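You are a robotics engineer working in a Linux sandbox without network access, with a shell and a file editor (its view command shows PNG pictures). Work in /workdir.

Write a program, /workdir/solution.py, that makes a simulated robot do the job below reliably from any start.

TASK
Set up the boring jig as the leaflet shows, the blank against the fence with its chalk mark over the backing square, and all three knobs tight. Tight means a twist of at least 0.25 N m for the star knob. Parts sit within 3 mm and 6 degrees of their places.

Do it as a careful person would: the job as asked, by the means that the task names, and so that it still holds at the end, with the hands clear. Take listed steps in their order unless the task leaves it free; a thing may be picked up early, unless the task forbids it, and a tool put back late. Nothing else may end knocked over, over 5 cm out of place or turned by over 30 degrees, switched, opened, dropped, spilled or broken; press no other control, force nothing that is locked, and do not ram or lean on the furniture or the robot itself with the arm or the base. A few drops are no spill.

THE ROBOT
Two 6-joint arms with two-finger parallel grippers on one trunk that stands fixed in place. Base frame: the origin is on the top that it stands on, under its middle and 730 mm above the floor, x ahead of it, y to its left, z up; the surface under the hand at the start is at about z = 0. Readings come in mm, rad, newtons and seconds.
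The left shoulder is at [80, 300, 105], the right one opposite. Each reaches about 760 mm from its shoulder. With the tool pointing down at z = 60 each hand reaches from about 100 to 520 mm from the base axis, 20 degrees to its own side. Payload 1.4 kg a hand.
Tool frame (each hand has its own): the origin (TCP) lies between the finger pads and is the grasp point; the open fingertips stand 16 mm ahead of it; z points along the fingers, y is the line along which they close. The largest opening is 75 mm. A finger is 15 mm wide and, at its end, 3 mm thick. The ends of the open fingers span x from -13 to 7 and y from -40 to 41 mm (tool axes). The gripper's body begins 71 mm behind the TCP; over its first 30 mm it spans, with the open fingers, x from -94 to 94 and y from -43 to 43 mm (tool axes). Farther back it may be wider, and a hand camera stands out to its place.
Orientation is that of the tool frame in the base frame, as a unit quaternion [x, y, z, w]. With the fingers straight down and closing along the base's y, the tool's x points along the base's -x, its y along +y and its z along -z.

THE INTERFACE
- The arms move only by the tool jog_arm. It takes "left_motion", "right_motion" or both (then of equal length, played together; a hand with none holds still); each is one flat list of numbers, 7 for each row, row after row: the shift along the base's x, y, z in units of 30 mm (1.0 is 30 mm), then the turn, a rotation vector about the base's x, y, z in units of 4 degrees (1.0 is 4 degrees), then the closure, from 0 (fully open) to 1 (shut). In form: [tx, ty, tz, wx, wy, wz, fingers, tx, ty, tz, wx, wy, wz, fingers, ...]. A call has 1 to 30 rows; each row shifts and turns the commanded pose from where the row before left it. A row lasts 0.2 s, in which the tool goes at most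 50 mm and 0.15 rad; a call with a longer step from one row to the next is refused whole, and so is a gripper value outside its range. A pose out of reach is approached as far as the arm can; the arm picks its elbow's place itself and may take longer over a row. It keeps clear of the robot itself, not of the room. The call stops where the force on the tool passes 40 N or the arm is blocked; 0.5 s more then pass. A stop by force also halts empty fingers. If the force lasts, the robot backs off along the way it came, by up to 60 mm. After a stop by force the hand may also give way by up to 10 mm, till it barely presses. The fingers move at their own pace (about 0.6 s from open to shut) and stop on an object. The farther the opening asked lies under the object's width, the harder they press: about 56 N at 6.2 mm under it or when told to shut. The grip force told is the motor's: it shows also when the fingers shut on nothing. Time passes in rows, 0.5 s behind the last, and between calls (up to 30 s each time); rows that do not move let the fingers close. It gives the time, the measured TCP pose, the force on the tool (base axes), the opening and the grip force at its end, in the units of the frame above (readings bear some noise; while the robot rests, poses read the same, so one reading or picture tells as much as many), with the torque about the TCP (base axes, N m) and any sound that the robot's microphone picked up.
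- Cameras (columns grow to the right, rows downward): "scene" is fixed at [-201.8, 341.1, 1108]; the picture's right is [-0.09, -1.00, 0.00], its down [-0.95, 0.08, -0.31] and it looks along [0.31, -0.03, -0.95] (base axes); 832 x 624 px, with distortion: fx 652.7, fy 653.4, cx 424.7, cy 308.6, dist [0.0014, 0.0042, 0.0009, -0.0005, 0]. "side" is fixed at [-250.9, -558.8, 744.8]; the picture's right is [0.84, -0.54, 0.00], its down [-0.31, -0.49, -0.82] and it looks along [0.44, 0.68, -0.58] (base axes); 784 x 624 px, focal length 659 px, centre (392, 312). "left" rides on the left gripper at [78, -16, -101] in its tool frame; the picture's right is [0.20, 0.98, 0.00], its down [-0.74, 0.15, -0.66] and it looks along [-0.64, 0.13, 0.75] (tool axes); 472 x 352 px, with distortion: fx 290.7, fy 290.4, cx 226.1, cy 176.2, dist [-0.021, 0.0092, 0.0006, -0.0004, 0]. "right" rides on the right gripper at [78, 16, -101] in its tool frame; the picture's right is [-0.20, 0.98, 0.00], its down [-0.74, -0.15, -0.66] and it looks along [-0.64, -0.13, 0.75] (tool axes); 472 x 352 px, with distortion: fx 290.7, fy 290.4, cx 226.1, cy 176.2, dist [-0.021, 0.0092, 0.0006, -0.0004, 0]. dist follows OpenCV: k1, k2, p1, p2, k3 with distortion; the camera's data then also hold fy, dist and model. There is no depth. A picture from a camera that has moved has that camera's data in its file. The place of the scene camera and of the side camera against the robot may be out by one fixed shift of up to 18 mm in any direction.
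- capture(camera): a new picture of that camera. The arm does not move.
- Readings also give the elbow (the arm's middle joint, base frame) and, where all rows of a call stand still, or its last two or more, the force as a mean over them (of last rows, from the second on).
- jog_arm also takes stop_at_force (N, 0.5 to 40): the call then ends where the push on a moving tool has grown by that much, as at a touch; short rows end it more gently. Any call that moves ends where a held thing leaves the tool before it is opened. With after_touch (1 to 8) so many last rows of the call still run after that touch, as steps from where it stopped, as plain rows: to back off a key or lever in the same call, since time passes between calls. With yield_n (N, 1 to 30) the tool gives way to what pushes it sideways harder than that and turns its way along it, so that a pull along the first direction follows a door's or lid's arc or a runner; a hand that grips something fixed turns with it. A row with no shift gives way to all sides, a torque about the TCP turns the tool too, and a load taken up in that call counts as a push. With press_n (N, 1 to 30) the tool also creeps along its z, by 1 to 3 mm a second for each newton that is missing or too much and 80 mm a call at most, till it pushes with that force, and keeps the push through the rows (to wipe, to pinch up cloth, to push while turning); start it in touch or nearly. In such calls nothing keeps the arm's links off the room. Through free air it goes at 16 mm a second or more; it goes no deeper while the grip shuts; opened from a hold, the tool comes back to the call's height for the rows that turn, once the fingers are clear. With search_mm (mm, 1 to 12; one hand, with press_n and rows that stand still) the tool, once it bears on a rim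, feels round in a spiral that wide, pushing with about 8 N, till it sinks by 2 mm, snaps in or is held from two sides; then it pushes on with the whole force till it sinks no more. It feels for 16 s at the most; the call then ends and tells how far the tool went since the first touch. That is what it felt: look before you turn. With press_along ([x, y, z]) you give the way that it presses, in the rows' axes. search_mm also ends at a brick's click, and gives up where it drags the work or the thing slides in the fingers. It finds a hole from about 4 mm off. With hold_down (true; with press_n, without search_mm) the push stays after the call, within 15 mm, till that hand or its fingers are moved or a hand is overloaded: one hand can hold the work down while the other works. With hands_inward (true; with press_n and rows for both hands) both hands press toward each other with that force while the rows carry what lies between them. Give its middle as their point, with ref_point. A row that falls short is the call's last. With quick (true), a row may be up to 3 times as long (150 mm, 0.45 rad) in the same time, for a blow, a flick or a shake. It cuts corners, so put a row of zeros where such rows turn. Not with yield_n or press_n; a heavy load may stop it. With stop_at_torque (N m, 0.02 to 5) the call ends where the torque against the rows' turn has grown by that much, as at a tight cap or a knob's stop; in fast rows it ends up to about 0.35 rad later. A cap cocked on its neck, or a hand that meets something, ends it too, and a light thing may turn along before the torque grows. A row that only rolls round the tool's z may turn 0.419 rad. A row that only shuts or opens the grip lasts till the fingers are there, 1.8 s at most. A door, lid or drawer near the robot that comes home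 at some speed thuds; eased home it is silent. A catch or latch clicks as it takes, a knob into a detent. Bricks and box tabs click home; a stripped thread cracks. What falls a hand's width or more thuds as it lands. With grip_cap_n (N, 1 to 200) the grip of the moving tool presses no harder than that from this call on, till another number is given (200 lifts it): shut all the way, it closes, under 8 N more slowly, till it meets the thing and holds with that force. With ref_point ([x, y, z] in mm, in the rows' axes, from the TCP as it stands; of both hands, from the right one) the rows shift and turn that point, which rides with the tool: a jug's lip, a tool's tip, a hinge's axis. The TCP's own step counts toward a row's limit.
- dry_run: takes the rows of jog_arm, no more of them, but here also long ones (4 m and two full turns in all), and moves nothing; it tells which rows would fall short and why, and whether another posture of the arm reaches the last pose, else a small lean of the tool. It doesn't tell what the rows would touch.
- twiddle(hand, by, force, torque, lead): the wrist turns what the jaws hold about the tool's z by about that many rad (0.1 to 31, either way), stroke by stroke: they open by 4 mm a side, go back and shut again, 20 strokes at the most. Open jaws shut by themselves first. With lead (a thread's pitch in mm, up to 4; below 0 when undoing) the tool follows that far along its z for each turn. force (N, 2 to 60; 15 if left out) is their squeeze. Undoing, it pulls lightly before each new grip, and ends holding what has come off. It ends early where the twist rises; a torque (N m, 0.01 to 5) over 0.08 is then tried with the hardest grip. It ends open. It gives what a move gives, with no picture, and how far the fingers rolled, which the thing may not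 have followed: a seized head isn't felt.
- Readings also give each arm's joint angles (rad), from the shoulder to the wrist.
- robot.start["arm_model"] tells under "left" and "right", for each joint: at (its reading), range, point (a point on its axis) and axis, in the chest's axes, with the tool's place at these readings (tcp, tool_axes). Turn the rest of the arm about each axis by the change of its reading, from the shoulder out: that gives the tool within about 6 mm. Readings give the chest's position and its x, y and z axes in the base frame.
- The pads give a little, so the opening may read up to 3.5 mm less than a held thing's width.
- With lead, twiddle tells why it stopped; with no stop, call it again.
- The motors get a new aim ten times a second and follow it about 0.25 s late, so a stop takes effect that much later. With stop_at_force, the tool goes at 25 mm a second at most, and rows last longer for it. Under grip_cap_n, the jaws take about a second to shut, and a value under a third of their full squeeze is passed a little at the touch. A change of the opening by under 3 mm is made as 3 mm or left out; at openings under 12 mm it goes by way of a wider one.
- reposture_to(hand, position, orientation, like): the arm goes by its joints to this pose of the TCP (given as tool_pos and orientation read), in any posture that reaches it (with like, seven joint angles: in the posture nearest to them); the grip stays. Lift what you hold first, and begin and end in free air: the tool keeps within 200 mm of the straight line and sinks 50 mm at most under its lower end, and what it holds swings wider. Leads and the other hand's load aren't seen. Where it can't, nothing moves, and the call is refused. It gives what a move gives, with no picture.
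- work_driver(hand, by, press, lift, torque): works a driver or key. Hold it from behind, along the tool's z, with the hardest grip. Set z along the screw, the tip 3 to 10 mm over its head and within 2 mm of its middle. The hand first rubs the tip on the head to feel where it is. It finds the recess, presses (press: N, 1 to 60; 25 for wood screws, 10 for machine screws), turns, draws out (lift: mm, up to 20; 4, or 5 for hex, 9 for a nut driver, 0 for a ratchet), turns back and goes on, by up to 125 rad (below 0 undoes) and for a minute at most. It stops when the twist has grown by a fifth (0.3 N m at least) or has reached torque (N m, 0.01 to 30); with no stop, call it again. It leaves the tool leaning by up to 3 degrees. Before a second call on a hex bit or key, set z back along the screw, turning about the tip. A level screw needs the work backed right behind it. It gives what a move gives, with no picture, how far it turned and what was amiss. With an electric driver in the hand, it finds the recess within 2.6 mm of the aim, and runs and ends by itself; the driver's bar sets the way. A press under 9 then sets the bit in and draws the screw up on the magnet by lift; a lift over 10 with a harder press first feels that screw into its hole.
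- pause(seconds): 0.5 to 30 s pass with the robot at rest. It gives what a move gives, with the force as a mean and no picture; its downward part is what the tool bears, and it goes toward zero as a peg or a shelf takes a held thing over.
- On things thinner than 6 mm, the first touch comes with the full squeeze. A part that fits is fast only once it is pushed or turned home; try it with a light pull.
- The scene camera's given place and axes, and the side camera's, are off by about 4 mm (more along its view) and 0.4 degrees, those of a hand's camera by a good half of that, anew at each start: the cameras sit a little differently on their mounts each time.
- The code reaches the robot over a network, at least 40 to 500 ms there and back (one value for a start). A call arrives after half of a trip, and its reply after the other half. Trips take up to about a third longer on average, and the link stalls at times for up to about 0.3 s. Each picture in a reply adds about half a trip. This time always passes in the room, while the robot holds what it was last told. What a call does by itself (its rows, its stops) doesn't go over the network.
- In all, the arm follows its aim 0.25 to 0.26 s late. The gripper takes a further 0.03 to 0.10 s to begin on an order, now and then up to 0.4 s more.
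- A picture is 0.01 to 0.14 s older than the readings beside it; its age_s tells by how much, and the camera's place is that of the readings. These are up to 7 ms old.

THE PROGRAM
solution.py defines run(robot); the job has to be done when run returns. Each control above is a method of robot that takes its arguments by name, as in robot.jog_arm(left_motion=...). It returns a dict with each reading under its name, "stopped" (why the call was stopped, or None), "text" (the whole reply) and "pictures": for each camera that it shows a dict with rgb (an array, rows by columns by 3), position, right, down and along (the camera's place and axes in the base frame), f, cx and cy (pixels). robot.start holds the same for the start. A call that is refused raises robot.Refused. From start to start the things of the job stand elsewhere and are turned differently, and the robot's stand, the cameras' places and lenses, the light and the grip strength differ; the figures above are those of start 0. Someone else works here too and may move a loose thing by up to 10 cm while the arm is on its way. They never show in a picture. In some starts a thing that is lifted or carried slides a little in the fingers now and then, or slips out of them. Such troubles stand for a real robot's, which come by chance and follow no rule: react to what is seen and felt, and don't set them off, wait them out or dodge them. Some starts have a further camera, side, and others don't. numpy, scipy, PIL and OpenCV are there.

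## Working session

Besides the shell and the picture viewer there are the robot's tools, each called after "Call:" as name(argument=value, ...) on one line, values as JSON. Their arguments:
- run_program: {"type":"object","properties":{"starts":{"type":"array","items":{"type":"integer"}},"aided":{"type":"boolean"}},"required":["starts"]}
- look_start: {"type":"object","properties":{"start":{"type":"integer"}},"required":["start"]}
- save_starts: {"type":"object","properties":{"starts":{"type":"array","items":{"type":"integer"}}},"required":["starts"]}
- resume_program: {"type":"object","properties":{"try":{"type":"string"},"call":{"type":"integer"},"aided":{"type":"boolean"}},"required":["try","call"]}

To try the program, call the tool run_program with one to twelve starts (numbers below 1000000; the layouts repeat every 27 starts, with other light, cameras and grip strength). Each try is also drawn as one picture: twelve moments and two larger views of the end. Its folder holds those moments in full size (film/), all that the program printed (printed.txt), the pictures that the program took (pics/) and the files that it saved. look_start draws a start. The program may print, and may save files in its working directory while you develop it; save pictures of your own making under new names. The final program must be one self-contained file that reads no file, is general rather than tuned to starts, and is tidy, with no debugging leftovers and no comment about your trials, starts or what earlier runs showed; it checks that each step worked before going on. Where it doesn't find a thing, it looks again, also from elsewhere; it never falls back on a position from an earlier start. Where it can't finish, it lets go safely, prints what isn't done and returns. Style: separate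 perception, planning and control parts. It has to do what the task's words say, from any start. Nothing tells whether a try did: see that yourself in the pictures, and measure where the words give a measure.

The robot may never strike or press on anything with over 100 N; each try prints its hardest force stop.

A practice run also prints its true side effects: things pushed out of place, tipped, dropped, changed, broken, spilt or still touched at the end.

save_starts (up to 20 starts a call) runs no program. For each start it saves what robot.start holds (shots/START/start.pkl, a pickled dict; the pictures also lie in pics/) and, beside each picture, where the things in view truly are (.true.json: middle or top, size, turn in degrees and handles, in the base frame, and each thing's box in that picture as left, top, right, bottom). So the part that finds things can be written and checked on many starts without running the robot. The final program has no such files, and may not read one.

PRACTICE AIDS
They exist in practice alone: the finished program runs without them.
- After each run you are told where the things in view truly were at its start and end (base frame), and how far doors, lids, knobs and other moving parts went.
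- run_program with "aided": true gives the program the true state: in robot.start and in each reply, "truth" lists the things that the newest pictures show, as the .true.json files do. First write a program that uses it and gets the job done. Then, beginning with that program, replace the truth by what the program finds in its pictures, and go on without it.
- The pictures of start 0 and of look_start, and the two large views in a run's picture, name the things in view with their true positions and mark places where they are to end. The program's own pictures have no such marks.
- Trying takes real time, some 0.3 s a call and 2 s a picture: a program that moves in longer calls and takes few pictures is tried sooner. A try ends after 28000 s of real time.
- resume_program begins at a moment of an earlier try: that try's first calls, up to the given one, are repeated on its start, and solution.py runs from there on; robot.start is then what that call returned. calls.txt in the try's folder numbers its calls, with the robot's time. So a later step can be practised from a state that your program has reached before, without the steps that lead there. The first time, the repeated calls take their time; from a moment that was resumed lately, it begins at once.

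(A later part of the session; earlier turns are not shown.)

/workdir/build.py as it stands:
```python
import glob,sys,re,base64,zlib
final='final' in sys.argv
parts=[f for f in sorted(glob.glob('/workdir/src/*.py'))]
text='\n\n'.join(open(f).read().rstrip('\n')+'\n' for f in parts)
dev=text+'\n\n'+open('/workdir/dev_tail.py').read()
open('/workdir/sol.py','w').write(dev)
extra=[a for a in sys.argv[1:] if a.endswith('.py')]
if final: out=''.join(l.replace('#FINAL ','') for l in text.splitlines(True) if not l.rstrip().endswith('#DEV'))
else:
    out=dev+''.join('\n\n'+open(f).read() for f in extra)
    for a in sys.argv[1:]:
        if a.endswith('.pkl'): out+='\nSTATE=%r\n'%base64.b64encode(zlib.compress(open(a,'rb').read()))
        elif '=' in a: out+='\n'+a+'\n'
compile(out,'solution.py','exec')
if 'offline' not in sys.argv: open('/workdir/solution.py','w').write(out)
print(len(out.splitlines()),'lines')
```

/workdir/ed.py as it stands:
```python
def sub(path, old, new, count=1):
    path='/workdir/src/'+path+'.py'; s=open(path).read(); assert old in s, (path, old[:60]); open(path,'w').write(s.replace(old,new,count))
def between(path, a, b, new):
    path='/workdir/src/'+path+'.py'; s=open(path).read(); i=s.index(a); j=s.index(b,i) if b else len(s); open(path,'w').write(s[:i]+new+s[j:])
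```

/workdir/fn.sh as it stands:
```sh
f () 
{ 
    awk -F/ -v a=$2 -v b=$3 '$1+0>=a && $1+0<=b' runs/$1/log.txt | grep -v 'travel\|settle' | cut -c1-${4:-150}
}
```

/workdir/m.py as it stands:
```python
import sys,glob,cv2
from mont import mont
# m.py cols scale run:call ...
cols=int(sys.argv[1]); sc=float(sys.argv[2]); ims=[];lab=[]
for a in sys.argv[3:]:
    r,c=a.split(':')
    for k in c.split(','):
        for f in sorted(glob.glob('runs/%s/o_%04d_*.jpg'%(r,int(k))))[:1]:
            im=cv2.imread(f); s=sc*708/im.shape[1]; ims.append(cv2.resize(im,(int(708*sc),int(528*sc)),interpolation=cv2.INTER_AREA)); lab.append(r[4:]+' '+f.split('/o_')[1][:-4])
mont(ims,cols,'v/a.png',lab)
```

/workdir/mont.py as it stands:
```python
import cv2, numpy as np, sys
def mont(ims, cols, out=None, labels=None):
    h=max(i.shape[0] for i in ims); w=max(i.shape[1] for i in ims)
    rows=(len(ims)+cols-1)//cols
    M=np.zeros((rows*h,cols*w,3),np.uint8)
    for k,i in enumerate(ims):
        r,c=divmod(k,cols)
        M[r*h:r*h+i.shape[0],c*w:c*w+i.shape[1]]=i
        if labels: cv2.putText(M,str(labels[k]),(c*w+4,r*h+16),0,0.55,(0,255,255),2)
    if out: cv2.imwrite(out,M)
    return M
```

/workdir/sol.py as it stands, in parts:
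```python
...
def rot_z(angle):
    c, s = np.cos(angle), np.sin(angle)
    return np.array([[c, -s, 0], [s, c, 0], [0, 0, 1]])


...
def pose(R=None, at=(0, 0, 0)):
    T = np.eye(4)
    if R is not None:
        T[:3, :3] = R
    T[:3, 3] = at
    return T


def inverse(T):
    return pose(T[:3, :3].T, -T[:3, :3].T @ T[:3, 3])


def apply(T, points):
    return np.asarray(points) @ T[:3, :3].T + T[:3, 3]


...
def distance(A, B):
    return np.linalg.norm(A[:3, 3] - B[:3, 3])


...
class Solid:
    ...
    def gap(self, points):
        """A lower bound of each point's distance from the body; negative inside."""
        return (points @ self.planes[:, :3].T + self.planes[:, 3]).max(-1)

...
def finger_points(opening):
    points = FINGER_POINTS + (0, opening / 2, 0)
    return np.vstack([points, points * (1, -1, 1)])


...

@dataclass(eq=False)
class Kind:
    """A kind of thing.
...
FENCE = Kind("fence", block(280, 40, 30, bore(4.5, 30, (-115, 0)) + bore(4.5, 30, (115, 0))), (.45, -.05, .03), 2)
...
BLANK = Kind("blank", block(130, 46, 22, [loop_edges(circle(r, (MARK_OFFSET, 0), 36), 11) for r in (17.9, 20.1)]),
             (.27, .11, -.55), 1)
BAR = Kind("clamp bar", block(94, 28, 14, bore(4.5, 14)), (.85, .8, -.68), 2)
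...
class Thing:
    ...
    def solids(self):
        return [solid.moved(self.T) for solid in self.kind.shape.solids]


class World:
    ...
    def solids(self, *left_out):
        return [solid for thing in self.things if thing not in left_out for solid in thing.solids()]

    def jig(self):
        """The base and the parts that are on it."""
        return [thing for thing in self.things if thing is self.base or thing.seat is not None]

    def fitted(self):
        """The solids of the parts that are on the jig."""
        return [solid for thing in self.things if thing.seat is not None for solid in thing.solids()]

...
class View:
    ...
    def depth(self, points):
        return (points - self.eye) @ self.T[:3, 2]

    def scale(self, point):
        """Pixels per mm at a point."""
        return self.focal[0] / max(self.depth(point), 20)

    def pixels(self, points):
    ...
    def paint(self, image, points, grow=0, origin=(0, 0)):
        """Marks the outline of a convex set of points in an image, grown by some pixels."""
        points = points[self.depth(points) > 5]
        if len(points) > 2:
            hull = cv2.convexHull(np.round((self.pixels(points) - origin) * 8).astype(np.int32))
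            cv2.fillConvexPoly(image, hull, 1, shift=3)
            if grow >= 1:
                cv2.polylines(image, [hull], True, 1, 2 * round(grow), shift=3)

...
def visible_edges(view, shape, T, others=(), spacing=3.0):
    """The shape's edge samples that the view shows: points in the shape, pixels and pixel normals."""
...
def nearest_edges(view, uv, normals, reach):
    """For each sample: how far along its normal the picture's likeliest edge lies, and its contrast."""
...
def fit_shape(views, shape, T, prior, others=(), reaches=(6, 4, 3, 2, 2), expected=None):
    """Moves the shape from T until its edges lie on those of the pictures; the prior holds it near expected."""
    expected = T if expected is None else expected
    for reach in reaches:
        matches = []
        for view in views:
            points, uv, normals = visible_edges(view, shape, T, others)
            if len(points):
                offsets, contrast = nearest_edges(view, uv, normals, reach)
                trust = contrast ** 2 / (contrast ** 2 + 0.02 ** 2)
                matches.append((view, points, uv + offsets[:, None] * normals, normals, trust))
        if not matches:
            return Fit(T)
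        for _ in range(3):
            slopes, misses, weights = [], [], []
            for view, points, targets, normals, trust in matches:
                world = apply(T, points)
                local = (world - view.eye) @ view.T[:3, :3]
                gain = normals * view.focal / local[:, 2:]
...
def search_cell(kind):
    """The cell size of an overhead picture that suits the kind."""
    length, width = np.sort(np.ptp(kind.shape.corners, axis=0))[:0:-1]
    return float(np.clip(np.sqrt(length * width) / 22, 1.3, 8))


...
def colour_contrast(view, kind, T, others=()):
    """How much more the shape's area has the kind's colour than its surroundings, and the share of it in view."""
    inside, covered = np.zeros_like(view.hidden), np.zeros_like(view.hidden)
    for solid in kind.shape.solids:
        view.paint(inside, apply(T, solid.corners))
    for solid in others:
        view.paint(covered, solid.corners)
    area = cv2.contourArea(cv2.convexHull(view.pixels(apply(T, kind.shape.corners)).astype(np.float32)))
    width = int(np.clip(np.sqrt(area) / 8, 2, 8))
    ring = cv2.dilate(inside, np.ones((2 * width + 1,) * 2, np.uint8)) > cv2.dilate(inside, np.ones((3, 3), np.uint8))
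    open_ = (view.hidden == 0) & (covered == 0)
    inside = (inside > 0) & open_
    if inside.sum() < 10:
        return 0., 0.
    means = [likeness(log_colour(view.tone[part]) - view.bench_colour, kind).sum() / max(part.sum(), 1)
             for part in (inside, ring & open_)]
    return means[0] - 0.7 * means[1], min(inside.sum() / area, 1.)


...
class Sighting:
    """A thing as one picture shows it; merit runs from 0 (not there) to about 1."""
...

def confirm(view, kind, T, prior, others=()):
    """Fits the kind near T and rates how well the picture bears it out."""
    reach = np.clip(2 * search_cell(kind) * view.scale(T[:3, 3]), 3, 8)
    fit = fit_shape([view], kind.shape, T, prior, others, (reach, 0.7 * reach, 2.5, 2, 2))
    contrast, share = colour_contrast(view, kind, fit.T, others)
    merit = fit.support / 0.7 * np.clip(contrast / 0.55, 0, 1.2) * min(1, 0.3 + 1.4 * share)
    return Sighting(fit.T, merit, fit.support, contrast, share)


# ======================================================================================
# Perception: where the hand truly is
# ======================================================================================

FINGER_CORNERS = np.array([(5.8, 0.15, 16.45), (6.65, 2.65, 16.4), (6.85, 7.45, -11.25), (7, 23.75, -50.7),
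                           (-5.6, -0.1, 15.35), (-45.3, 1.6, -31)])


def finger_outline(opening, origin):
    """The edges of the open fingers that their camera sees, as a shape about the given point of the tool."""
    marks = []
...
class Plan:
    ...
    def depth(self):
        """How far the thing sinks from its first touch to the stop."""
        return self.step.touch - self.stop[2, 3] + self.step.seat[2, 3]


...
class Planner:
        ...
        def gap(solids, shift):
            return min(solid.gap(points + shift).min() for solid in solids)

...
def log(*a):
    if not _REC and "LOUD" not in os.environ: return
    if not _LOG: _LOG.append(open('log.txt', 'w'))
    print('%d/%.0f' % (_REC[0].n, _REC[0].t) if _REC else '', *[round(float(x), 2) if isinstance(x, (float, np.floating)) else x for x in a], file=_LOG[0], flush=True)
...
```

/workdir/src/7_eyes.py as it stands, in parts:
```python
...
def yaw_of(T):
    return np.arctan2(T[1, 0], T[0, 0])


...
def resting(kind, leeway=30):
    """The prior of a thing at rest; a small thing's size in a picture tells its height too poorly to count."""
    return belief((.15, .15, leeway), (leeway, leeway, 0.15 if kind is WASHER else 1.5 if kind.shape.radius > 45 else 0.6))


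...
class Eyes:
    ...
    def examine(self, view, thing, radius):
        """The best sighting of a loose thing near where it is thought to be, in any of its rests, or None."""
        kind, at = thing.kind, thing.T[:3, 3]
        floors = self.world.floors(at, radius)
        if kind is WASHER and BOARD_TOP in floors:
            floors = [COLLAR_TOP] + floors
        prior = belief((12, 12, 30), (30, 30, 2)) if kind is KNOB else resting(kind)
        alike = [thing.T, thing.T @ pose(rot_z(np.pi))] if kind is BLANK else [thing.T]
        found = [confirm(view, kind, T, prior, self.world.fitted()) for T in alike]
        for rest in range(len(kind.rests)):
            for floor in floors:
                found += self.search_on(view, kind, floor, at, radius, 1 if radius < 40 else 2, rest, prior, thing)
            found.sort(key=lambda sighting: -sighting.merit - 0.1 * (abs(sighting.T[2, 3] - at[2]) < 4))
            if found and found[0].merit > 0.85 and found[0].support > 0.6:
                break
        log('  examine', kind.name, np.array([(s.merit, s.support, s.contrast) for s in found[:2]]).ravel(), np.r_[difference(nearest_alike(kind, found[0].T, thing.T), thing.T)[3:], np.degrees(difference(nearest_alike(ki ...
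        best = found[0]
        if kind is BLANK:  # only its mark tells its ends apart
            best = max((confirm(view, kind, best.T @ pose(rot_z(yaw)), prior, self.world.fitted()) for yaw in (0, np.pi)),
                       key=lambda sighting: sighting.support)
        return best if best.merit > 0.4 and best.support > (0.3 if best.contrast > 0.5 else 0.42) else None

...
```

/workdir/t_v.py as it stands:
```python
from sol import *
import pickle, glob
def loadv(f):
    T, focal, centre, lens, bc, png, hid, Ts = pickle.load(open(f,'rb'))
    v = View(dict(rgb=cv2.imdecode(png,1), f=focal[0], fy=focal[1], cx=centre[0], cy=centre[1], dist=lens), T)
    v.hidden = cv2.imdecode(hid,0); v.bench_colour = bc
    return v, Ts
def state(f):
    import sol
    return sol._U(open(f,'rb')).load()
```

View /workdir/v/a.png

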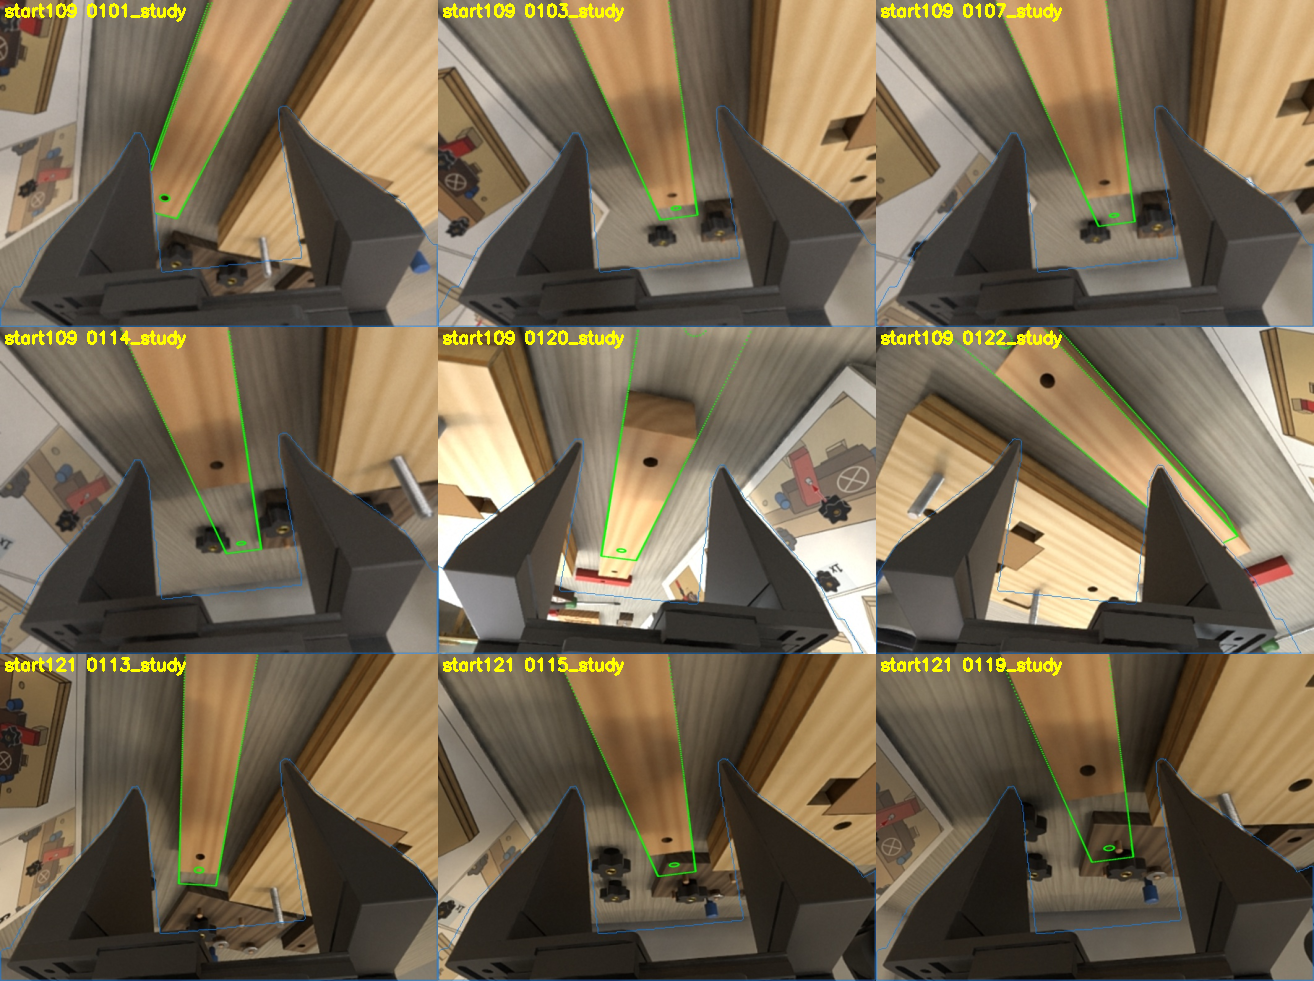

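```bash
cd /workdir && python3 - <<'E'
from ed import *
sub('5_search','''def confirm(view, kind, T, prior, others=()):
    """Fits the kind near T and rates how well the picture bears it out."""
    reach = np.clip(2 * search_cell(kind) * view.scale(T[:3, 3]), 3, 8)
    fit = fit_shape([view], kind.shape, T, prior, others, (reach, 0.7 * reach, 2.5, 2, 2))
    contrast, share = colour_contrast(view, kind, fit.T, others)
    merit = fit.support / 0.7 * np.clip(contrast / 0.55, 0, 1.2) * min(1, 0.3 + 1.4 * share)
    return Sighting(fit.T, merit, fit.support, contrast, share)''','''def confirm(view, kind, T, prior, others=()):
    """Fits the kind near T and rates how well the picture bears it out."""
    reach = np.clip(2 * search_cell(kind) * view.scale(T[:3, 3]), 3, 8)
    fit = fit_shape([view], kind.shape, T, prior, others, (reach, 0.7 * reach, 2.5, 2, 2))
    contrast, share, area = colour_contrast(view, kind, fit.T, others)
    merit = fit.support / 0.7 * np.clip(contrast / 0.55, 0, 1.2) * min(1, 0.3 + 1.4 * max(share, area / 12000))
    return Sighting(fit.T, merit, fit.support, contrast, share)


def slid_lengthwise(view, kind, T, expected, others=()):
    """Slides a long thing along itself to where most of its edges show, which its long sides alone leave open."""
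    def evidence(option):
        _, uv, normals = visible_edges(view, kind.shape, option, others, 1)
        offsets, contrast = nearest_edges(view, uv, normals, 2) if len(uv) else np.zeros((2, 0))
        return (edge_trust(contrast) / (1 + (offsets / 1.2) ** 2) ** 2 - 0.35).sum() - 0.03 * distance(option, expected)

    flips = [T, T @ pose(rot_z(np.pi))] if kind.folds == 1 else [T]
    reach = min(0.8 * kind.shape.radius, 90)
    return max((flip @ pose(at=(shift, 0, 0)) for flip in flips for shift in np.arange(-reach, reach, 1.5)), key=evidence)''')
sub('5_search','''    """How much more the shape's area has the kind's colour than its surroundings, and the share of it in view."""''','''    """How much more the shape's area has the kind's colour than its surroundings; the share and pixels of it in view."""''')
sub('5_search','''        return 0., 0.
    means''','''        return 0., 0., 0
    means''')
sub('5_search','min(inside.sum() / area, 1.)','min(inside.sum() / area, 1.), inside.sum()')
sub('4_vision','''                trust = contrast ** 2 / (contrast ** 2 + 0.02 ** 2)
                matches.append((view, points, uv + offsets[:, None] * normals, normals, trust))''','''                matches.append((view, points, uv + offsets[:, None] * normals, normals, edge_trust(contrast)))''')
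sub('4_vision','''@dataclass
class Fit:''','''def edge_trust(contrast):
    return contrast ** 2 / (contrast ** 2 + 0.02 ** 2)


@dataclass
class Fit:''')
sub('7_eyes','''        if kind is BLANK:  # only its mark tells its ends apart
            best = max((confirm(view, kind, best.T @ pose(rot_z(yaw)), prior, self.world.fitted()) for yaw in (0, np.pi)),
                       key=lambda sighting: sighting.support)
''','''        if kind in (FENCE, BLANK, BAR):
            best = confirm(view, kind, slid_lengthwise(view, kind, best.T, thing.T, self.world.fitted()), prior, self.world.fitted())
            log('  slid', best.merit, best.support, best.contrast, best.share, (best.T - thing.T)[:3, 3])  #DEV
''')
E
grep -n "colour_contrast" src/*.py; python3 build.py offline
cat > t_sl.py <<'E'
from t_v import *
import sys,time
for r,kind,calls in (('023_start109',FENCE,(101,103,105,107,110,114,118,120,122,126,129,133,137,139)),('023_start121',FENCE,(113,115,117,119,123,127,131,135,139,141,143,147,151,153)),('023_start113',FENCE,(137,139,243,245,248,251,254,257))):
    for c in calls:
        v,Ts=loadv('runs/%s/v_%04d_study.pkl'%(r,c)); T=Ts[0]; t=time.time()
        a=confirm(v,kind,T,resting(kind)); T2=slid_lengthwise(v,kind,a.T,T); b=confirm(v,kind,T2,resting(kind))
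        print(r[4:],c,T[:3,3].round(1),'%.2f %.2f'%(a.merit,a.support),'->',b.T[:3,3].round(1),'%.1f'%np.degrees(yaw_of(b.T)),'%.2f %.2f %.2f'%(b.merit,b.support,b.share),'%.2fs'%(time.time()-t))
E
python3 t_sl.py
```

```text
src/5_search.py:152:def colour_contrast(view, kind, T, others=()):
src/5_search.py:185:    contrast, share, area = colour_contrast(view, kind, fit.T, others)
2755 lines
start109 101 [423.8 -69.1  12.9] 1.17 0.69 -> [423.7 -68.9  12.7] 86.1 1.18 0.69 0.34 0.16s
start109 103 [425.  -38.9  12.2] 1.01 0.59 -> [423.2 -67.2  12.1] 86.3 1.26 0.73 0.09 0.16s
start109 105 [425.8 -40.2  12.2] 0.86 0.50 -> [423.9 -68.8  12.3] 86.1 0.97 0.56 0.20 0.15s
start109 107 [427.8   2.   12.3] 0.86 0.50 -> [423.4 -67.   12.3] 86.3 0.71 0.72 0.05 0.16s
start109 110 [430.   13.4  11.6] 0.80 0.48 -> [424.9 -65.9  10.9] 86.1 1.39 0.81 0.14 0.16s
start109 114 [431.8  68.5  12.5] 0.59 0.35 -> [425.2 -39.3  12. ] 86.4 0.13 0.49 0.30 0.18s
start109 118 [432.7  66.1  11.2] 0.54 0.40 -> [428.7   9.2  10.9] 85.9 0.63 0.44 0.24 0.17s
start109 120 [429.4  12.4  12.5] 0.63 0.62 -> [423.6 -68.   12.2] 85.8 1.22 0.71 1.00 0.19s
start109 122 [425.8 -37.   13.3] 1.30 0.76 -> [423.5 -68.6  13.4] 85.8 1.38 0.80 0.83 0.18s
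start109 126 [427.1   2.6  12.7] 0.78 0.46 -> [422.8 -67.7  12.6] 86.4 0.64 0.66 0.05 0.19s
start109 129 [429.4  13.   11.5] 0.81 0.48 -> [424.  -66.7  10.9] 86.0 1.37 0.80 0.14 0.18s
start109 133 [432.1  66.6  11.9] 0.62 0.36 -> [426.9 -17.6  11.5] 86.2 0.40 0.48 0.05 0.21s
start109 137 [433.   62.9  11.2] 0.51 0.38 -> [429.3   9.3  11. ] 85.9 0.62 0.42 0.24 0.16s
start109 139 [429.3   6.1  11.7] 0.69 0.61 -> [424.1 -67.8  11.6] 85.9 1.32 0.77 1.00 0.19s
start121 113 [449.  -44.4  12.2] 1.20 0.70 -> [453.5 -64.1  12. ] 103.0 1.45 0.85 0.32 0.15s
start121 115 [440.8 -10.9  11.3] 0.94 0.55 -> [452.4 -61.4  11.2] 103.0 0.77 0.76 0.05 0.15s
start121 117 [431.   35.4  12.2] 1.46 0.85 -> [433.3  24.8  12. ] 102.9 1.50 0.88 0.55 0.13s
start121 119 [431.   35.4  12.2] 0.73 0.43 -> [448.7 -44.2  11.2] 102.8 0.16 0.54 0.04 0.14s
start121 123 [441.3 -12.5  10.7] 0.64 0.53 -> [453.  -62.3   9.7] 102.4 1.22 0.71 0.91 0.18s
start121 127 [433.4  21.9  11.3] 0.85 0.49 -> [451.  -55.   11.2] 102.9 0.27 0.68 0.31 0.15s
start121 131 [421.8  75.   10.9] 1.00 0.58 -> [422.3  74.   10.2] 102.6 1.01 0.59 0.63 0.14s
start121 135 [421.8  75.   10.9] 0.33 0.31 -> [424.   62.7  10.9] 103.3 0.21 0.31 0.04 0.14s
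start121 139 [422.2  72.6   9.9] 0.51 0.37 -> [441.9 -16.5   9.6] 102.4 0.85 0.49 0.30 0.17s
start121 141 [436.2   8.9  10.3] 0.56 0.54 -> [452.2 -63.7   9.9] 102.5 1.17 0.68 1.00 0.17s
start121 143 [447.7 -39.1  10.4] 1.04 0.61 -> [453.2 -62.2   9.7] 102.4 1.26 0.73 0.91 0.18s
start121 147 [433.1  22.   11.4] 0.84 0.49 -> [452.3 -61.3  11.4] 103.0 0.72 0.76 0.05 0.16s
start121 151 [433.5  25.8  10.1] 0.99 0.58 -> [452.9 -60.2   9.9] 102.6 1.33 0.78 0.18 0.14s
start121 153 [447.  -40.5  10.9] 1.08 0.63 -> [451.9 -62.8  10.6] 102.5 1.28 0.75 0.86 0.16s
start113 137 [350.6  14.5  12.5] 1.06 0.62 -> [352.4 -25.4  12.2] 92.8 1.32 0.77 0.31 0.17s
start113 139 [348.8  23.5  10.2] 0.95 0.56 -> [351.  -22.   10.1] 92.7 0.87 0.74 0.04 0.15s
start113 243 [354.2 -28.9  12.9] 1.42 0.83 -> [354.3 -28.8  12.7] 92.0 1.43 0.83 0.68 0.14s
start113 245 [355.9 -57.3  12.7] 0.98 0.57 -> [354.9 -29.8  12.6] 92.2 1.23 0.72 0.07 0.16s
start113 248 [353.7 -30.    9.6] 1.22 0.71 -> [353.8 -30.1   9.4] 92.6 1.22 0.71 0.99 0.19s
start113 251 [355.2 -58.5  12.4] 0.98 0.57 -> [354.2 -30.8  12.4] 92.1 1.22 0.71 0.07 0.15s
start113 254 [353.2 -29.7   9.3] 1.22 0.71 -> [353.3 -29.8   9.1] 92.7 1.22 0.71 1.00 0.20s
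start113 257 [354.7 -28.4  12.7] 1.16 0.68 -> [354.6 -29.1  12.6] 92.2 1.21 0.70 0.07 0.16s
```

```bash
cd /workdir && python3 - <<'E'
from ed import *
sub('4_vision','''        points = points[self.depth(points) > 5]
        if len(points) > 2:''','''        ahead = self.depth(points) - 25
        front, back = points[ahead > 0, None], points[ahead <= 0]
        share = ahead[ahead > 0, None] / (ahead[ahead > 0, None] - ahead[ahead <= 0])
        points = np.vstack([front[:, 0], (front + share[..., None] * (back - front)).reshape(-1, 3)])
        if len(points) > 2:''')
sub('4_vision','''"""Marks the outline of a convex set of points in an image, grown by some pixels."""''','''"""Marks what lies before the camera of a convex set of points in an image, grown by some pixels."""''')
sub('5_search','reach = min(0.8 * kind.shape.radius, 90)','reach = 0.9 * kind.shape.radius')
E
python3 build.py offline; python3 t_sl.py | cut -c1-120; grep -n "paint(" src/*.py
```

```text
2758 lines
start109 101 [423.8 -69.1  12.9] 1.17 0.69 -> [423.7 -68.9  12.7] 86.1 1.18 0.69 0.34 0.21s
start109 103 [425.  -38.9  12.2] 1.01 0.59 -> [423.1 -67.2  12.1] 86.3 1.26 0.73 0.09 0.21s
start109 105 [425.8 -40.2  12.2] 0.86 0.50 -> [423.9 -68.8  12.3] 86.2 0.97 0.56 0.20 0.19s
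start109 107 [427.8   2.   12.3] 0.86 0.50 -> [423.4 -67.1  12.3] 86.3 1.24 0.72 0.03 0.21s
start109 110 [430.   13.4  11.6] 0.80 0.48 -> [424.9 -65.9  10.9] 86.1 1.39 0.81 0.14 0.21s
start109 114 [431.8  68.5  12.5] 0.59 0.35 -> [423.4 -67.8  12. ] 86.4 1.08 0.63 0.30 0.24s
start109 118 [432.7  66.1  11.2] 0.54 0.40 -> [423.6 -60.9  10.9] 85.8 1.00 0.58 0.06 0.21s
start109 120 [429.4  12.4  12.5] 0.63 0.62 -> [423.6 -68.   12.2] 85.8 1.22 0.71 1.00 0.26s
start109 122 [425.8 -37.   13.3] 1.30 0.76 -> [423.5 -68.6  13.4] 85.8 1.38 0.80 0.83 0.23s
start109 126 [427.1   2.6  12.7] 0.78 0.46 -> [422.8 -67.7  12.6] 86.4 1.13 0.66 0.04 0.25s
start109 129 [429.4  13.   11.5] 0.81 0.48 -> [424.  -66.7  10.8] 86.0 1.37 0.80 0.14 0.22s
start109 133 [432.1  66.6  11.9] 0.62 0.36 -> [424.1 -60.2  11.4] 86.3 1.03 0.60 0.32 0.25s
start109 137 [433.   62.9  11.2] 0.51 0.38 -> [423.6 -66.7  11.1] 85.8 1.41 0.82 0.06 0.21s
start109 139 [429.3   6.1  11.7] 0.69 0.61 -> [424.1 -67.8  11.6] 85.9 1.32 0.77 1.00 0.26s
start121 113 [449.  -44.4  12.2] 1.20 0.70 -> [453.6 -64.2  12. ] 103.0 1.45 0.85 0.32 0.20s
start121 115 [440.8 -10.9  11.3] 0.94 0.55 -> [452.4 -61.4  11.2] 103.0 1.31 0.76 0.03 0.21s
start121 117 [431.   35.4  12.2] 1.46 0.85 -> [453.5 -63.   12. ] 102.9 1.56 0.91 0.18 0.19s
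start121 119 [431.   35.4  12.2] 0.73 0.43 -> [452.9 -62.3  11.3] 102.8 1.38 0.81 0.25 0.20s
start121 123 [441.3 -12.5  10.7] 0.64 0.53 -> [453.  -62.3   9.7] 102.4 1.23 0.71 0.91 0.26s
start121 127 [433.4  21.9  11.3] 0.85 0.49 -> [452.6 -62.3  11.2] 102.9 1.39 0.81 0.36 0.22s
start121 131 [421.8  75.   10.9] 1.00 0.58 -> [422.3  73.9  10.2] 102.6 1.02 0.59 0.63 0.20s
start121 135 [421.8  75.   10.9] 0.44 0.31 -> [448.  -42.1  10.8] 102.8 0.78 0.46 0.19 0.20s
start121 139 [422.2  72.6   9.9] 0.51 0.37 -> [449.7 -52.2   9.5] 102.4 1.02 0.60 0.19 0.25s
start121 141 [436.2   8.9  10.3] 0.56 0.54 -> [452.2 -63.7   9.9] 102.5 1.17 0.68 1.00 0.23s
start121 143 [447.7 -39.1  10.4] 1.04 0.61 -> [453.2 -62.2   9.7] 102.4 1.25 0.73 0.91 0.26s
start121 147 [433.1  22.   11.4] 0.84 0.49 -> [452.3 -61.3  11.4] 103.0 1.32 0.77 0.04 0.23s
start121 151 [433.5  25.8  10.1] 0.99 0.58 -> [452.9 -60.3   9.9] 102.6 1.33 0.78 0.18 0.20s
start121 153 [447.  -40.5  10.9] 1.08 0.63 -> [451.9 -62.8  10.6] 102.5 1.28 0.75 0.86 0.22s
start113 137 [350.6  14.5  12.5] 1.06 0.62 -> [352.4 -25.4  12.2] 92.8 1.32 0.77 0.31 0.24s
start113 139 [348.8  23.5  10.2] 0.95 0.56 -> [351.  -21.9  10.1] 92.7 1.27 0.74 0.04 0.20s
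start113 243 [354.2 -28.9  12.9] 1.42 0.83 -> [354.3 -28.9  12.7] 92.0 1.43 0.83 0.68 0.19s
start113 245 [355.9 -57.3  12.7] 0.98 0.57 -> [354.9 -29.8  12.6] 92.2 1.23 0.72 0.07 0.20s
start113 248 [353.7 -30.    9.6] 1.22 0.71 -> [353.8 -30.1   9.4] 92.6 1.22 0.71 0.99 0.24s
start113 251 [355.2 -58.5  12.4] 0.98 0.57 -> [354.2 -30.8  12.4] 92.1 1.22 0.71 0.07 0.21s
start113 254 [353.2 -29.7   9.3] 1.22 0.71 -> [353.3 -29.8   9.1] 92.7 1.22 0.71 1.00 0.25s
start113 257 [354.7 -28.4  12.7] 1.16 0.68 -> [354.6 -29.1  12.7] 92.2 1.21 0.70 0.07 0.22s
src/4_vision.py:61:    def paint(self, image, points, grow=0, origin=(0, 0)):
src/4_vision.py:75:            self.paint(self.hidden, solid.corners, margin * self.scale(solid.corners.mean(0)))
src/5_search.py:156:        view.paint(inside, apply(T, solid.corners))
src/5_search.py:158:        view.paint(covered, solid.corners)
```

```bash
cd /workdir && . fn.sh; ls runs/023_start120/state_0[23]* | tr '\n' ' '; f 023_start120 276 312 170
```

```text
runs/023_start120/state_0207.pkl runs/023_start120/state_0219.pkl runs/023_start120/state_0288.pkl runs/023_start120/state_0299.pkl runs/023_start120/state_0311.pkl runs/023_start120/state_0322.pkl runs/023_start120/state_0333.pkl runs/023_start120/state_0348.pkl runs/023_start120/state_0371.pkl runs/023_start120/state_0388.pkl 277/818     swing True -30.0 4.58 [-0.44 -2.2  -5.74] 0.08 36.6
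280/828     swing True 210.0 4.58 [-0.18 -0.59 -5.23] -0.04 55.7
282/838    stopped: stopped in row 29 (left hand): the torque grew by the amount asked; the commanded pose is now the measured one 2.39 [ 0.5  0.1 -0.7]
282/838     swing False 1.75 5.16 [-0.12 -1.75 -5.91] -0.08 36.6
283/840     swing True -5.25 5.18 [-0.29 -1.72 -5.79] 0.45 36.6
284/841     swing True -12.25 5.2 [-0.63 -1.82 -5.92] 0.66 36.6
285/842     swing True -8.25 5.19 [-0.4  -1.68 -5.94] -0.14 36.6
288/846 STEP left stop pin
290/851   examine stop pin [0.98 0.57 0.74 0.97 0.57 0.75] [ 0.99  0.16 -0.24 -0.03 -0.03 -0.  ]
290/851   examine stop pin [0.99 0.58 0.75 0.99 0.58 0.75] [ 0.96  0.01 -0.24 -0.03 -0.03 -0.  ]
290/851  plan left 0 0.6 35 True 16.0 [-70.7  10.    2. ]
293/862   examine stop pin [1.07 0.62 0.78 1.01 0.59 0.78] [ 0.36 -0.29 -0.33  0.06 -0.07  0.  ]
293/862   examine stop pin [1.06 0.62 0.79 1.01 0.59 0.78] [ 0.37 -0.25 -0.35  0.06 -0.07  0.  ]
296/869     creep [0.64 0.08 0.66] [1.7 0.4 0.6]
297/871     gripped 18.6 20 53.6
300/877   base 0.79 0.8 319 [-0.86 -0.92 -0.67  0.21 -0.02  0.19]
300/877   in hand 0.65 52 [-0.51 -0.11  0.35] [ 0.08 -0.75 -0.  ]
302/884     gauge [-0.43 -0.77 -0.99] [0.5 1.3 5.3]
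305/888   base 0.79 0.79 309 [-0.23  0.16 -0.12  0.31  0.04  0.25]
307/894     peck (0, 0) [ 0.43 -0.1  -6.28] [1.5 0.2 1.4]
308/897     lower [ 0.71 -0.31  8.68] [-2.1 -0.3  5. ]
309/900     lower [ 0.66 -0.38  8.22] [-2.4 -0.4  6. ]
310/903     lower [ 0.47 -0.03  8.3 ] [-2.7 -0.6  7.6]
312/906   base 0.81 0.82 319 [0.14 0.39 0.05 0.32 0.   0.21]
312/906   in hand 0.66 52 [-0.39  0.12  0.48] [-0.03 -0.27 -0.  ]
```

```bash
cd /workdir && cat > t_pin.py <<'E'
import sys; sys.path.insert(0,'.')
import importlib.util, glob
from t_v import *
d=state('runs/023_start120/state_0299.pkl'); h=d['hands']; plan=d['plan']; arm=plan.arm; w=h.world
import sol
base=w.base.T
goal=base@plan.stop@inverse(arm.held)
print('tool in base frame', (inverse(base)@goal).round(2))
print('held', arm.held.round(2), 'grasp', inverse(plan.grasp.T).round(2))
for op in (18.6,26):
  pts=apply(goal,finger_points(op))
  for t in w.jig():
    g=min(s.gap(pts).min() for s in t.solids()); 
    if g<15:
        i=np.argmin(np.min([s.gap(pts) for s in t.solids()],axis=0)); print(op,t.kind.name,round(g,1),finger_points(op)[i].round(1), apply(inverse(base),pts[i]).round(1), None if t.seat is None else np.degrees(yaw_of(t.seat)).round())
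E
python3 t_pin.py; python3 m.py 2 0.9 023_start120:305,312
```

```text
tool in base frame [[  1.    -0.     0.   -69.46]
 [ -0.    -1.    -0.    10.04]
 [  0.     0.    -1.    19.74]
 [  0.     0.     0.     1.  ]]
held [[-0.26 -0.97  0.   -1.28]
 [-0.97  0.26  0.    0.  ]
 [-0.   -0.   -1.   17.74]
 [ 0.    0.    0.    1.  ]] grasp [[-0.26 -0.97  0.   -1.  ]
 [-0.97  0.26  0.    0.  ]
 [ 0.    0.   -1.   18.4 ]
 [ 0.    0.    0.    1.  ]]
18.6 base 3.3 [ -5.6 -11.5  16.4] [-75.   21.5   3.3] None
18.6 backing square 7.4 [  7.  -12.   16.4] [-62.4  22.    3.3] -90.0
18.6 fence 5.5 [  2.8 -18.3 -15.8] [-66.6  28.4  35.5] 180.0
18.6 star knob 6.6 [-48.2 -16.6 -37.5] [-117.7   26.8   57.1] -107.0
26 base 3.3 [ -5.6 -15.2  16.4] [-75.   25.2   3.3] None
26 backing square 7.4 [  7.  -15.7  16.4] [-62.4  25.7   3.3] -90.0
26 fence 2.8 [  7.  -20.5 -11.2] [-62.4  30.6  30.9] 180.0
26 washer 13.8 [-40.  -18.  -24.4] [-109.5   28.2   44. ] 60.0
26 star knob 3.1 [-48.2 -20.3 -37.5] [-117.7   30.5   57.1] -107.0
```

View /workdir/v/a.png

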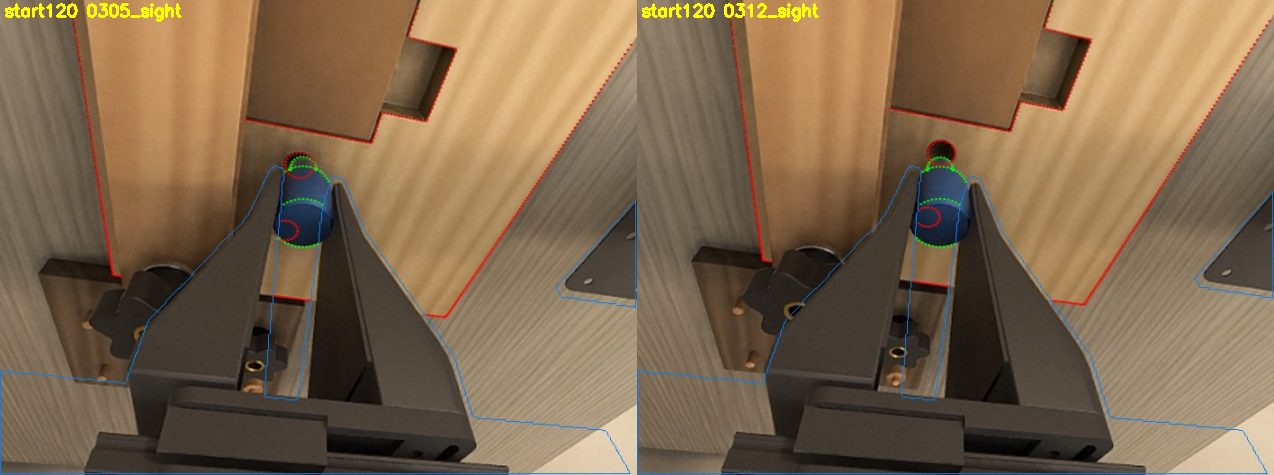

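```bash
cd /workdir && cat t_plan.py; ls v/world_* | tr '\n' ' '; cat src/1_geometry.py | sed -n 75,148p
```

```text
from t_scene import *
from sol import *
import sol,time,os
class R: pass
Arm.may_reach=lambda s,a,q,o: Planner([s],None).clearance(s,q,o,GUARDED+MAST,floor=-100,other_arm=False)>0
def truth_world(s):
    fn='v/world_%d.pkl'%s
    d=pickle.load(open('shots/%d/start.pkl'%s,'rb')); r=R(); r.start=d
    arms=[Arm(r,x) for x in SIDES]; w=World(); eyes=Eyes(r,arms,w)
    for a in arms: a.model.mount=inverse(a.read_pose)@camera_pose(d['pictures'][a.side])
    if os.path.exists(fn):
        L=sol._U(open(fn,'rb')).load(); w.set_base(L[0].T); w.things+=L[1:]; return arms,w
    v=eyes.fixed_view('scene',d['pictures']['scene']); B=eyes.base_in(v)
    T=pose(rot_z(-np.pi/2),(228 if B[0,3]<253 else 278,B[1,3] if B[1,3]>420 else round(B[1,3]/50)*50,38)); w.set_base(T); eyes.register('scene',v,B); eyes.find_leaflet([v]); eyes.scan(v,[BOARD])
    seen=[]
    for ss in (s,s+27):
      for cam in ('scene','side','left','right'):
        try: tr=json.load(open('shots/%d/pics/000_%s.true.json'%(ss,cam)))['things']
        except Exception: continue
        for t in tr:
            k=N.get(t['name'])
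            if k is None or any(np.linalg.norm(np.subtract(t['centre'],c))<8 for c in seen): continue
            seen.append(t['centre']); yaw=t['yaw']*DEG+(np.pi/2 if k is BAR else 0)
            w.things.append(Thing(k,pose(rot_z(yaw)@rot_x(t['tilt']*DEG),t['centre'])))
    for th in w.things:
        if th.kind in (KNOB,PIN) and th.T[2,2]<.9:
            best=[]
            for ss,cam in ((s,'scene'),(s,'side'),(s+27,'scene'),(s+27,'side')):
                try: d2=pickle.load(open('shots/%d/start.pkl'%ss,'rb')); v=eyes.fixed_view(cam,d2['pictures'][cam])
                except Exception: continue
                v.hidden[:]=0; B=eyes.base_in(v,w.base.T)
                if B is not None: v.T=w.base.T@inverse(B)@v.T
                k=int(np.argmin([abs(R[2,2]-th.T[2,2]) for R,_ in th.kind.rests]))
                best+=detect(v,th.kind,th.T[:3,3],10,1,(),0.,k)
            b=max(best,key=lambda x:x.merit); print('  tilted',s,th.kind.name,np.round([x.merit for x in best],2),b.T[:3,2],b.T[:3,3]); th.T=pose(b.T[:3,:3],th.T[:3,3])
    sol._P(open(fn,'wb')).dump(w.things)
    return arms,w
if __name__=='__main__':
  for s in map(int,sys.argv[1:]):
    arms,w=truth_world(s); pl=Planner(arms,w); out=[]; t0=time.time()
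    min(arms,key=lambda arm: np.linalg.norm(shoulder(arm.sign)-w.base.T[:3,3]-(0,60,0))).model.calibrated=True
    for st in leaflet_steps():
        done=False; txt=''
        for th in sorted(w.loose(st.kind),key=lambda t:-t.T[2,2]):
            for k in range(6):
                th.T=tidied(th.kind,th.T)
                p=pl.next_move(th,st)
                if p is None:
                    h=pl.haul(th)
                    if h: txt+='haul%s%s '%(h.arm.side[0],h.shift[:2].astype(int)); th.T=shifted(th.T,h.shift); h.arm.model.calibrated=True; continue
                    txt+='NONE%s '%th.T[:3,3].astype(int); break
                p.arm.model.calibrated=True
                txt+='%s%+d/%.0f '%(p.arm.side[0],p.grasp.pitch,p.cost)+('' if p.step.seat[2,2]>.99 else '>%d '%np.degrees(np.arccos(p.step.seat[2,2]))); th.T=w.base.T@p.step.seat
                if p.step is st: done=True; break
            if done: break
        if not done:
            th=(w.loose(st.kind) or [Thing(st.kind,None)])[0]
            if th not in w.things: w.things.append(th)
        th.seat=st.seat
        if st.kind is BLANK:
            th.seat=shifted(st.seat,(0,-12,0)); w.set_base(w.base.T); c=pl.push(th,w.base.T[:3,1]*12,asides=(0,10,20)); txt+='push '+(c.arm.side[0] if c else 'NONE'); th.seat=st.seat
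        w.set_base(w.base.T)
        if st.kind is KNOB:
            c=pl.wrench(th); txt+='T'+('%s%+d:%d'%(c[0].side[0],c[1].pitch,np.degrees(c[2][1]-c[2][0])+.5) if c else 'NONE')
        out.append(st.kind.name.split()[-1][:3]+':'+txt.strip())
    print(s,w.base.T[:2,3].astype(int),'|'.join(out),round(time.time()-t0),flush=True)
v/world_0.pkl v/world_1.pkl v/world_10.pkl v/world_11.pkl v/world_12.pkl v/world_13.pkl v/world_14.pkl v/world_15.pkl v/world_16.pkl v/world_17.pkl v/world_18.pkl v/world_19.pkl v/world_2.pkl v/world_20.pkl v/world_21.pkl v/world_22.pkl v/world_23.pkl v/world_24.pkl v/world_25.pkl v/world_26.pkl v/world_3.pkl v/world_4.pkl v/world_5.pkl v/world_6.pkl v/world_7.pkl v/world_8.pkl v/world_9.pkl     return distance(A, B) < mm and np.linalg.norm(difference(A, B)[:3]) < degrees * DEG


def unit(vector):
    return vector / (np.linalg.norm(vector, axis=-1, keepdims=True) + 1e-12)


def angle_between(a, b):
    return np.arccos(np.clip(unit(a) @ unit(b), -1, 1))


def aligning(a, b):
    """The least rotation that takes direction a to direction b."""
    return turn(unit(np.cross(a, b)) * angle_between(a, b))


def rectangle(length, width, at=(0, 0)):
    return np.array([(-1, -1), (1, -1), (1, 1), (-1, 1)]) * (length / 2, width / 2) + at


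def circle(radius, at=(0, 0), sides=24):
    angles = np.arange(sides) * 2 * np.pi / sides
    return np.c_[np.cos(angles), np.sin(angles)] * radius + at


def raised(outline, z):
    return np.c_[outline, np.full(len(outline), z)]


class Solid:
    """A convex body, kept as its corners and the planes of its faces."""

    def __init__(self, corners, planes=None):
        self.corners = np.asarray(corners, float)
        if planes is None:
            planes = np.unique(ConvexHull(self.corners).equations.round(5), axis=0)
        self.planes = planes
        self.low, self.high = self.corners.min(0), self.corners.max(0)

    @classmethod
    def prism(cls, outline, bottom, top):
        return cls(np.vstack([raised(outline, bottom), raised(outline, top)]))

    @classmethod
    def box(cls, xs, ys, zs):
        return cls(list(itertools.product(xs, ys, zs)))

    def moved(self, T):
        normals = self.planes[:, :3] @ T[:3, :3].T
        return Solid(apply(T, self.corners), np.c_[normals, self.planes[:, 3] - normals @ T[:3, 3]])

    def gap(self, points):
        """A lower bound of each point's distance from the body; negative inside."""
        return (points @ self.planes[:, :3].T + self.planes[:, 3]).max(-1)

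    def hides(self, eye, points, skin=0.4):
        """Whether the sight line from the eye to each point passes through the body, less a thin skin."""
        start = self.planes[:, :3] @ eye + self.planes[:, 3] + skin
        rate = (points - eye) @ self.planes[:, :3].T
        crossing = -start / np.where(np.abs(rate) < 1e-9, 1e-9, rate)
        enter = np.where(rate < 0, crossing, 0).max(1)
        leave = np.where(rate >= 0, crossing, 1).min(1)
        return np.maximum(enter, 0) < np.minimum(leave, 1)

    def surface(self, spacing):
        """Points spread over the body's faces."""
        points = []
        for a, b, c in self.corners[ConvexHull(self.corners).simplices]:
            n = int(max(np.linalg.norm([b - a, c - a, c - b], axis=1)) / spacing * 2) + 1
            i, j = np.triu_indices(n + 1)
            points.append(a + np.outer(i, b - a) / n + np.outer(n - j, c - a) / n)
        points = np.vstack(points)
        keep = np.unique(np.round(points / spacing), axis=0, return_index=True)[1]
        return np.vstack([self.corners, points[keep]])
```

```bash
cd /workdir && . fn.sh; grep -n "STEP\|TROUBLE" runs/023_start134/log.txt | cut -c1-100; f 023_start134 125 215 150 | grep -v "examine\|base \|in hand" | head -70
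```

```text
32:23/66 STEP backing square
60:57/138 STEP fence
86:85/189 STEP left washer
165:178/356 TROUBLE the washer does not go into its place
192:204/402 STEP right washer
202:208/419 TROUBLE the washer is not under the hand
209:212/428 TROUBLE the washer is not where it was
265:259/549 TROUBLE no washer is to be seen
292:287/619 TROUBLE no washer is to be seen
319:315/688 TROUBLE no washer is to be seen
346:343/757 TROUBLE no washer is to be seen
373:371/826 TROUBLE no washer is to be seen
127/272     peck (0, 0) [ 0.84  0.1  -2.26] [ 1.2 -0.1  4.2]
130/277     peck (1, 1) [ 0.41  0.57 -2.4 ] [ 1.7 -1.1  3.8]
134/284     peck (-1, -1) [ 0.34 -1.02 -0.55] [-0.3  0.5  4.4]
137/289     peck (1, -1) [ 1.04  0.62 -2.26] [ 1.5 -1.2  3.7]
140/294     peck (-1, 1) [ 0.49 -0.3  -2.34] [ 0.9 -0.5  4.1]
145/302     gauge [-0.83  0.11 -0.2 ] [ 0.4 -0.7  4.7]
151/312     peck (0, 0) [ 0.46  0.56 -2.35] [-0.1 -0.5  3.4]
155/319     peck (2.6, 0) [-0.02  0.09 -0.68] [-0.7 -0.1  4.4]
159/326     peck (-2.6, 0) [ 0.38 -0.11 -0.63] [-0.6 -1.1  4. ]
162/331     peck (0, 1.7) [ 0.59  0.3  -0.59] [ 0.3 -1.8  3.9]
165/336     peck (0, -1.7) [ 1.8   0.19 -2.48] [1.6 0.8 3.6]
167/339 FREE HAND 22.4 Trouble('the washer does not go into its place')
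168/340     pull [0.12 0.15 4.79] [-2.  -0.5 -1.9] -0.04 22.4
172/347     lower [-1.98  1.38  9.77] [ 1.6 -0.6  1.9]
173/349     lower [-1.6   1.35  9.46] [-0.1 -0.8  4.2]
174/352     lower [-1.8   1.68  9.44] [0.1 0.1 4.8]
178/356 TROUBLE the washer does not go into its place
180/360  plan left 0 3.78 33 True 7.0 [-115.    53.4   34.5]
185/372     creep [ 0.04 -0.48 -1.12] [-0.5 -1.   0.1]
186/373     gripped 21.8 24 52.0
189/378   or slid 0.66 50 [-0.29  0.53 -0.81] [-0.05 -2.9   0.  ]
191/384     gauge [ 1.04 -0.57 -5.23] [1.5 0.9 2.1]
192/386     gauge [ 0.93  0.35 -5.16] [-1.2 -0.6  2.9]
198/396     peck (0, 0) [ 0.02 -0.06 -4.08] [ 2.9 -0.2  3.1]
199/398     lower [-0.07  0.07  2.68] [-0.7 -0.9  3.5]
204/402   seen washer 0.63 72 [ 0.2   0.25 -0.13] free 0.65 [ 0.15  0.31 -0.04] [0.43 0.49 0.  ]
204/402 STEP right washer
206/408  plan left 0 3.83 33 True 7.0 [115.   53.4  34.5]
208/419 TROUBLE the washer is not under the hand
212/428 TROUBLE the washer is not where it was
214/433   search ['washer']
215/433   search ['washer']
```

```bash
cd /workdir && for r in runs/023_*; do echo $r; awk '/STEP/{printf "\n  %s %s:", $3,$4} / lower /{gsub(/[\[\]]/," "); printf " %.1f",$5} /peck/{printf " p"}' $r/log.txt | grep -v "star\|washer" | tr '\n' ';' | sed 's/;  /; /g' | cut -c1-900; echo; done
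```

```text
runs/023_start109
; backing square: p p p p p p p p -0.6; fence :;

runs/023_start111
; backing square: p 0.2; fence : p 24.6 16.0 8.2 -0.2; left stop: p 1.1 0.0; right stop: p 0.5; heel block: p 0.8; blank : p 4.8 -1.5; clamp bar: p 5.3 -0.2;

runs/023_start113
; backing square: p p p p 0.2; fence : p p p p p p p 36.1 35.0 34.1 32.8 32.0 30.9 29.2 27.7 p p p p p p p p p p 2.1 -1.1 p 21.8 12.3 1.9 0.1; left stop: 2.7 2.0 1.9 p 0.7 -0.1; right stop: p 0.5; heel block: p p p p p p p; blank : p p p p p p p p p p 5.1 -2.1; clamp bar: p 5.5 -0.1;

runs/023_start114
; backing square: 4.4 -0.9 p -0.2; fence : p 23.4 13.9 5.3 -0.1; left stop: p 1.0 -0.3; right stop: p 0.5; heel block: p; blank : p 8.0 1.6 -0.2; clamp bar: p 4.6 0.8 0.6;

runs/023_start120
; backing square: p -0.1; fence : p 24.5 16.3 7.8 -0.0; left stop: p 8.7 8.2 8.3 p 9.6 9.2 9.0 p 9.7 9.3 9.2 p 9.7 9.4 3.7 0.8 0.8 p 0.5; right stop: p -0.1; heel block: p; blank : p 5.5 -0.9; clamp bar: p 5.6 -0.3;

runs/023_start121
; backing square: 4.9 -0.5 p -0.5; fence :;

runs/023_start132
; backing square: p -0.1; fence : p 24.2 15.8 7.1 -0.8; left stop: p 1.4 -0.1; right stop: p 0.7 0.1; heel block: p; blank : p 3.4 -0.8; clamp bar: p 4.5 -0.3;

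runs/023_start134
; backing square: p p p -0.5; fence : p 24.8 16.8 9.2 0.6 -0.3;
```

```bash
cd /workdir && ls runs/023_start111 | grep -v "^[ov]_\|state_" ; cat runs/023_start111/printed.txt | tail -5; cat runs/023_start111/*.json 2>/dev/null | head -50
```

```text
calibration_left.pkl
calls.txt
film
film.png
log.txt
pics
printed.txt
solution.py
The jig is set up.
```

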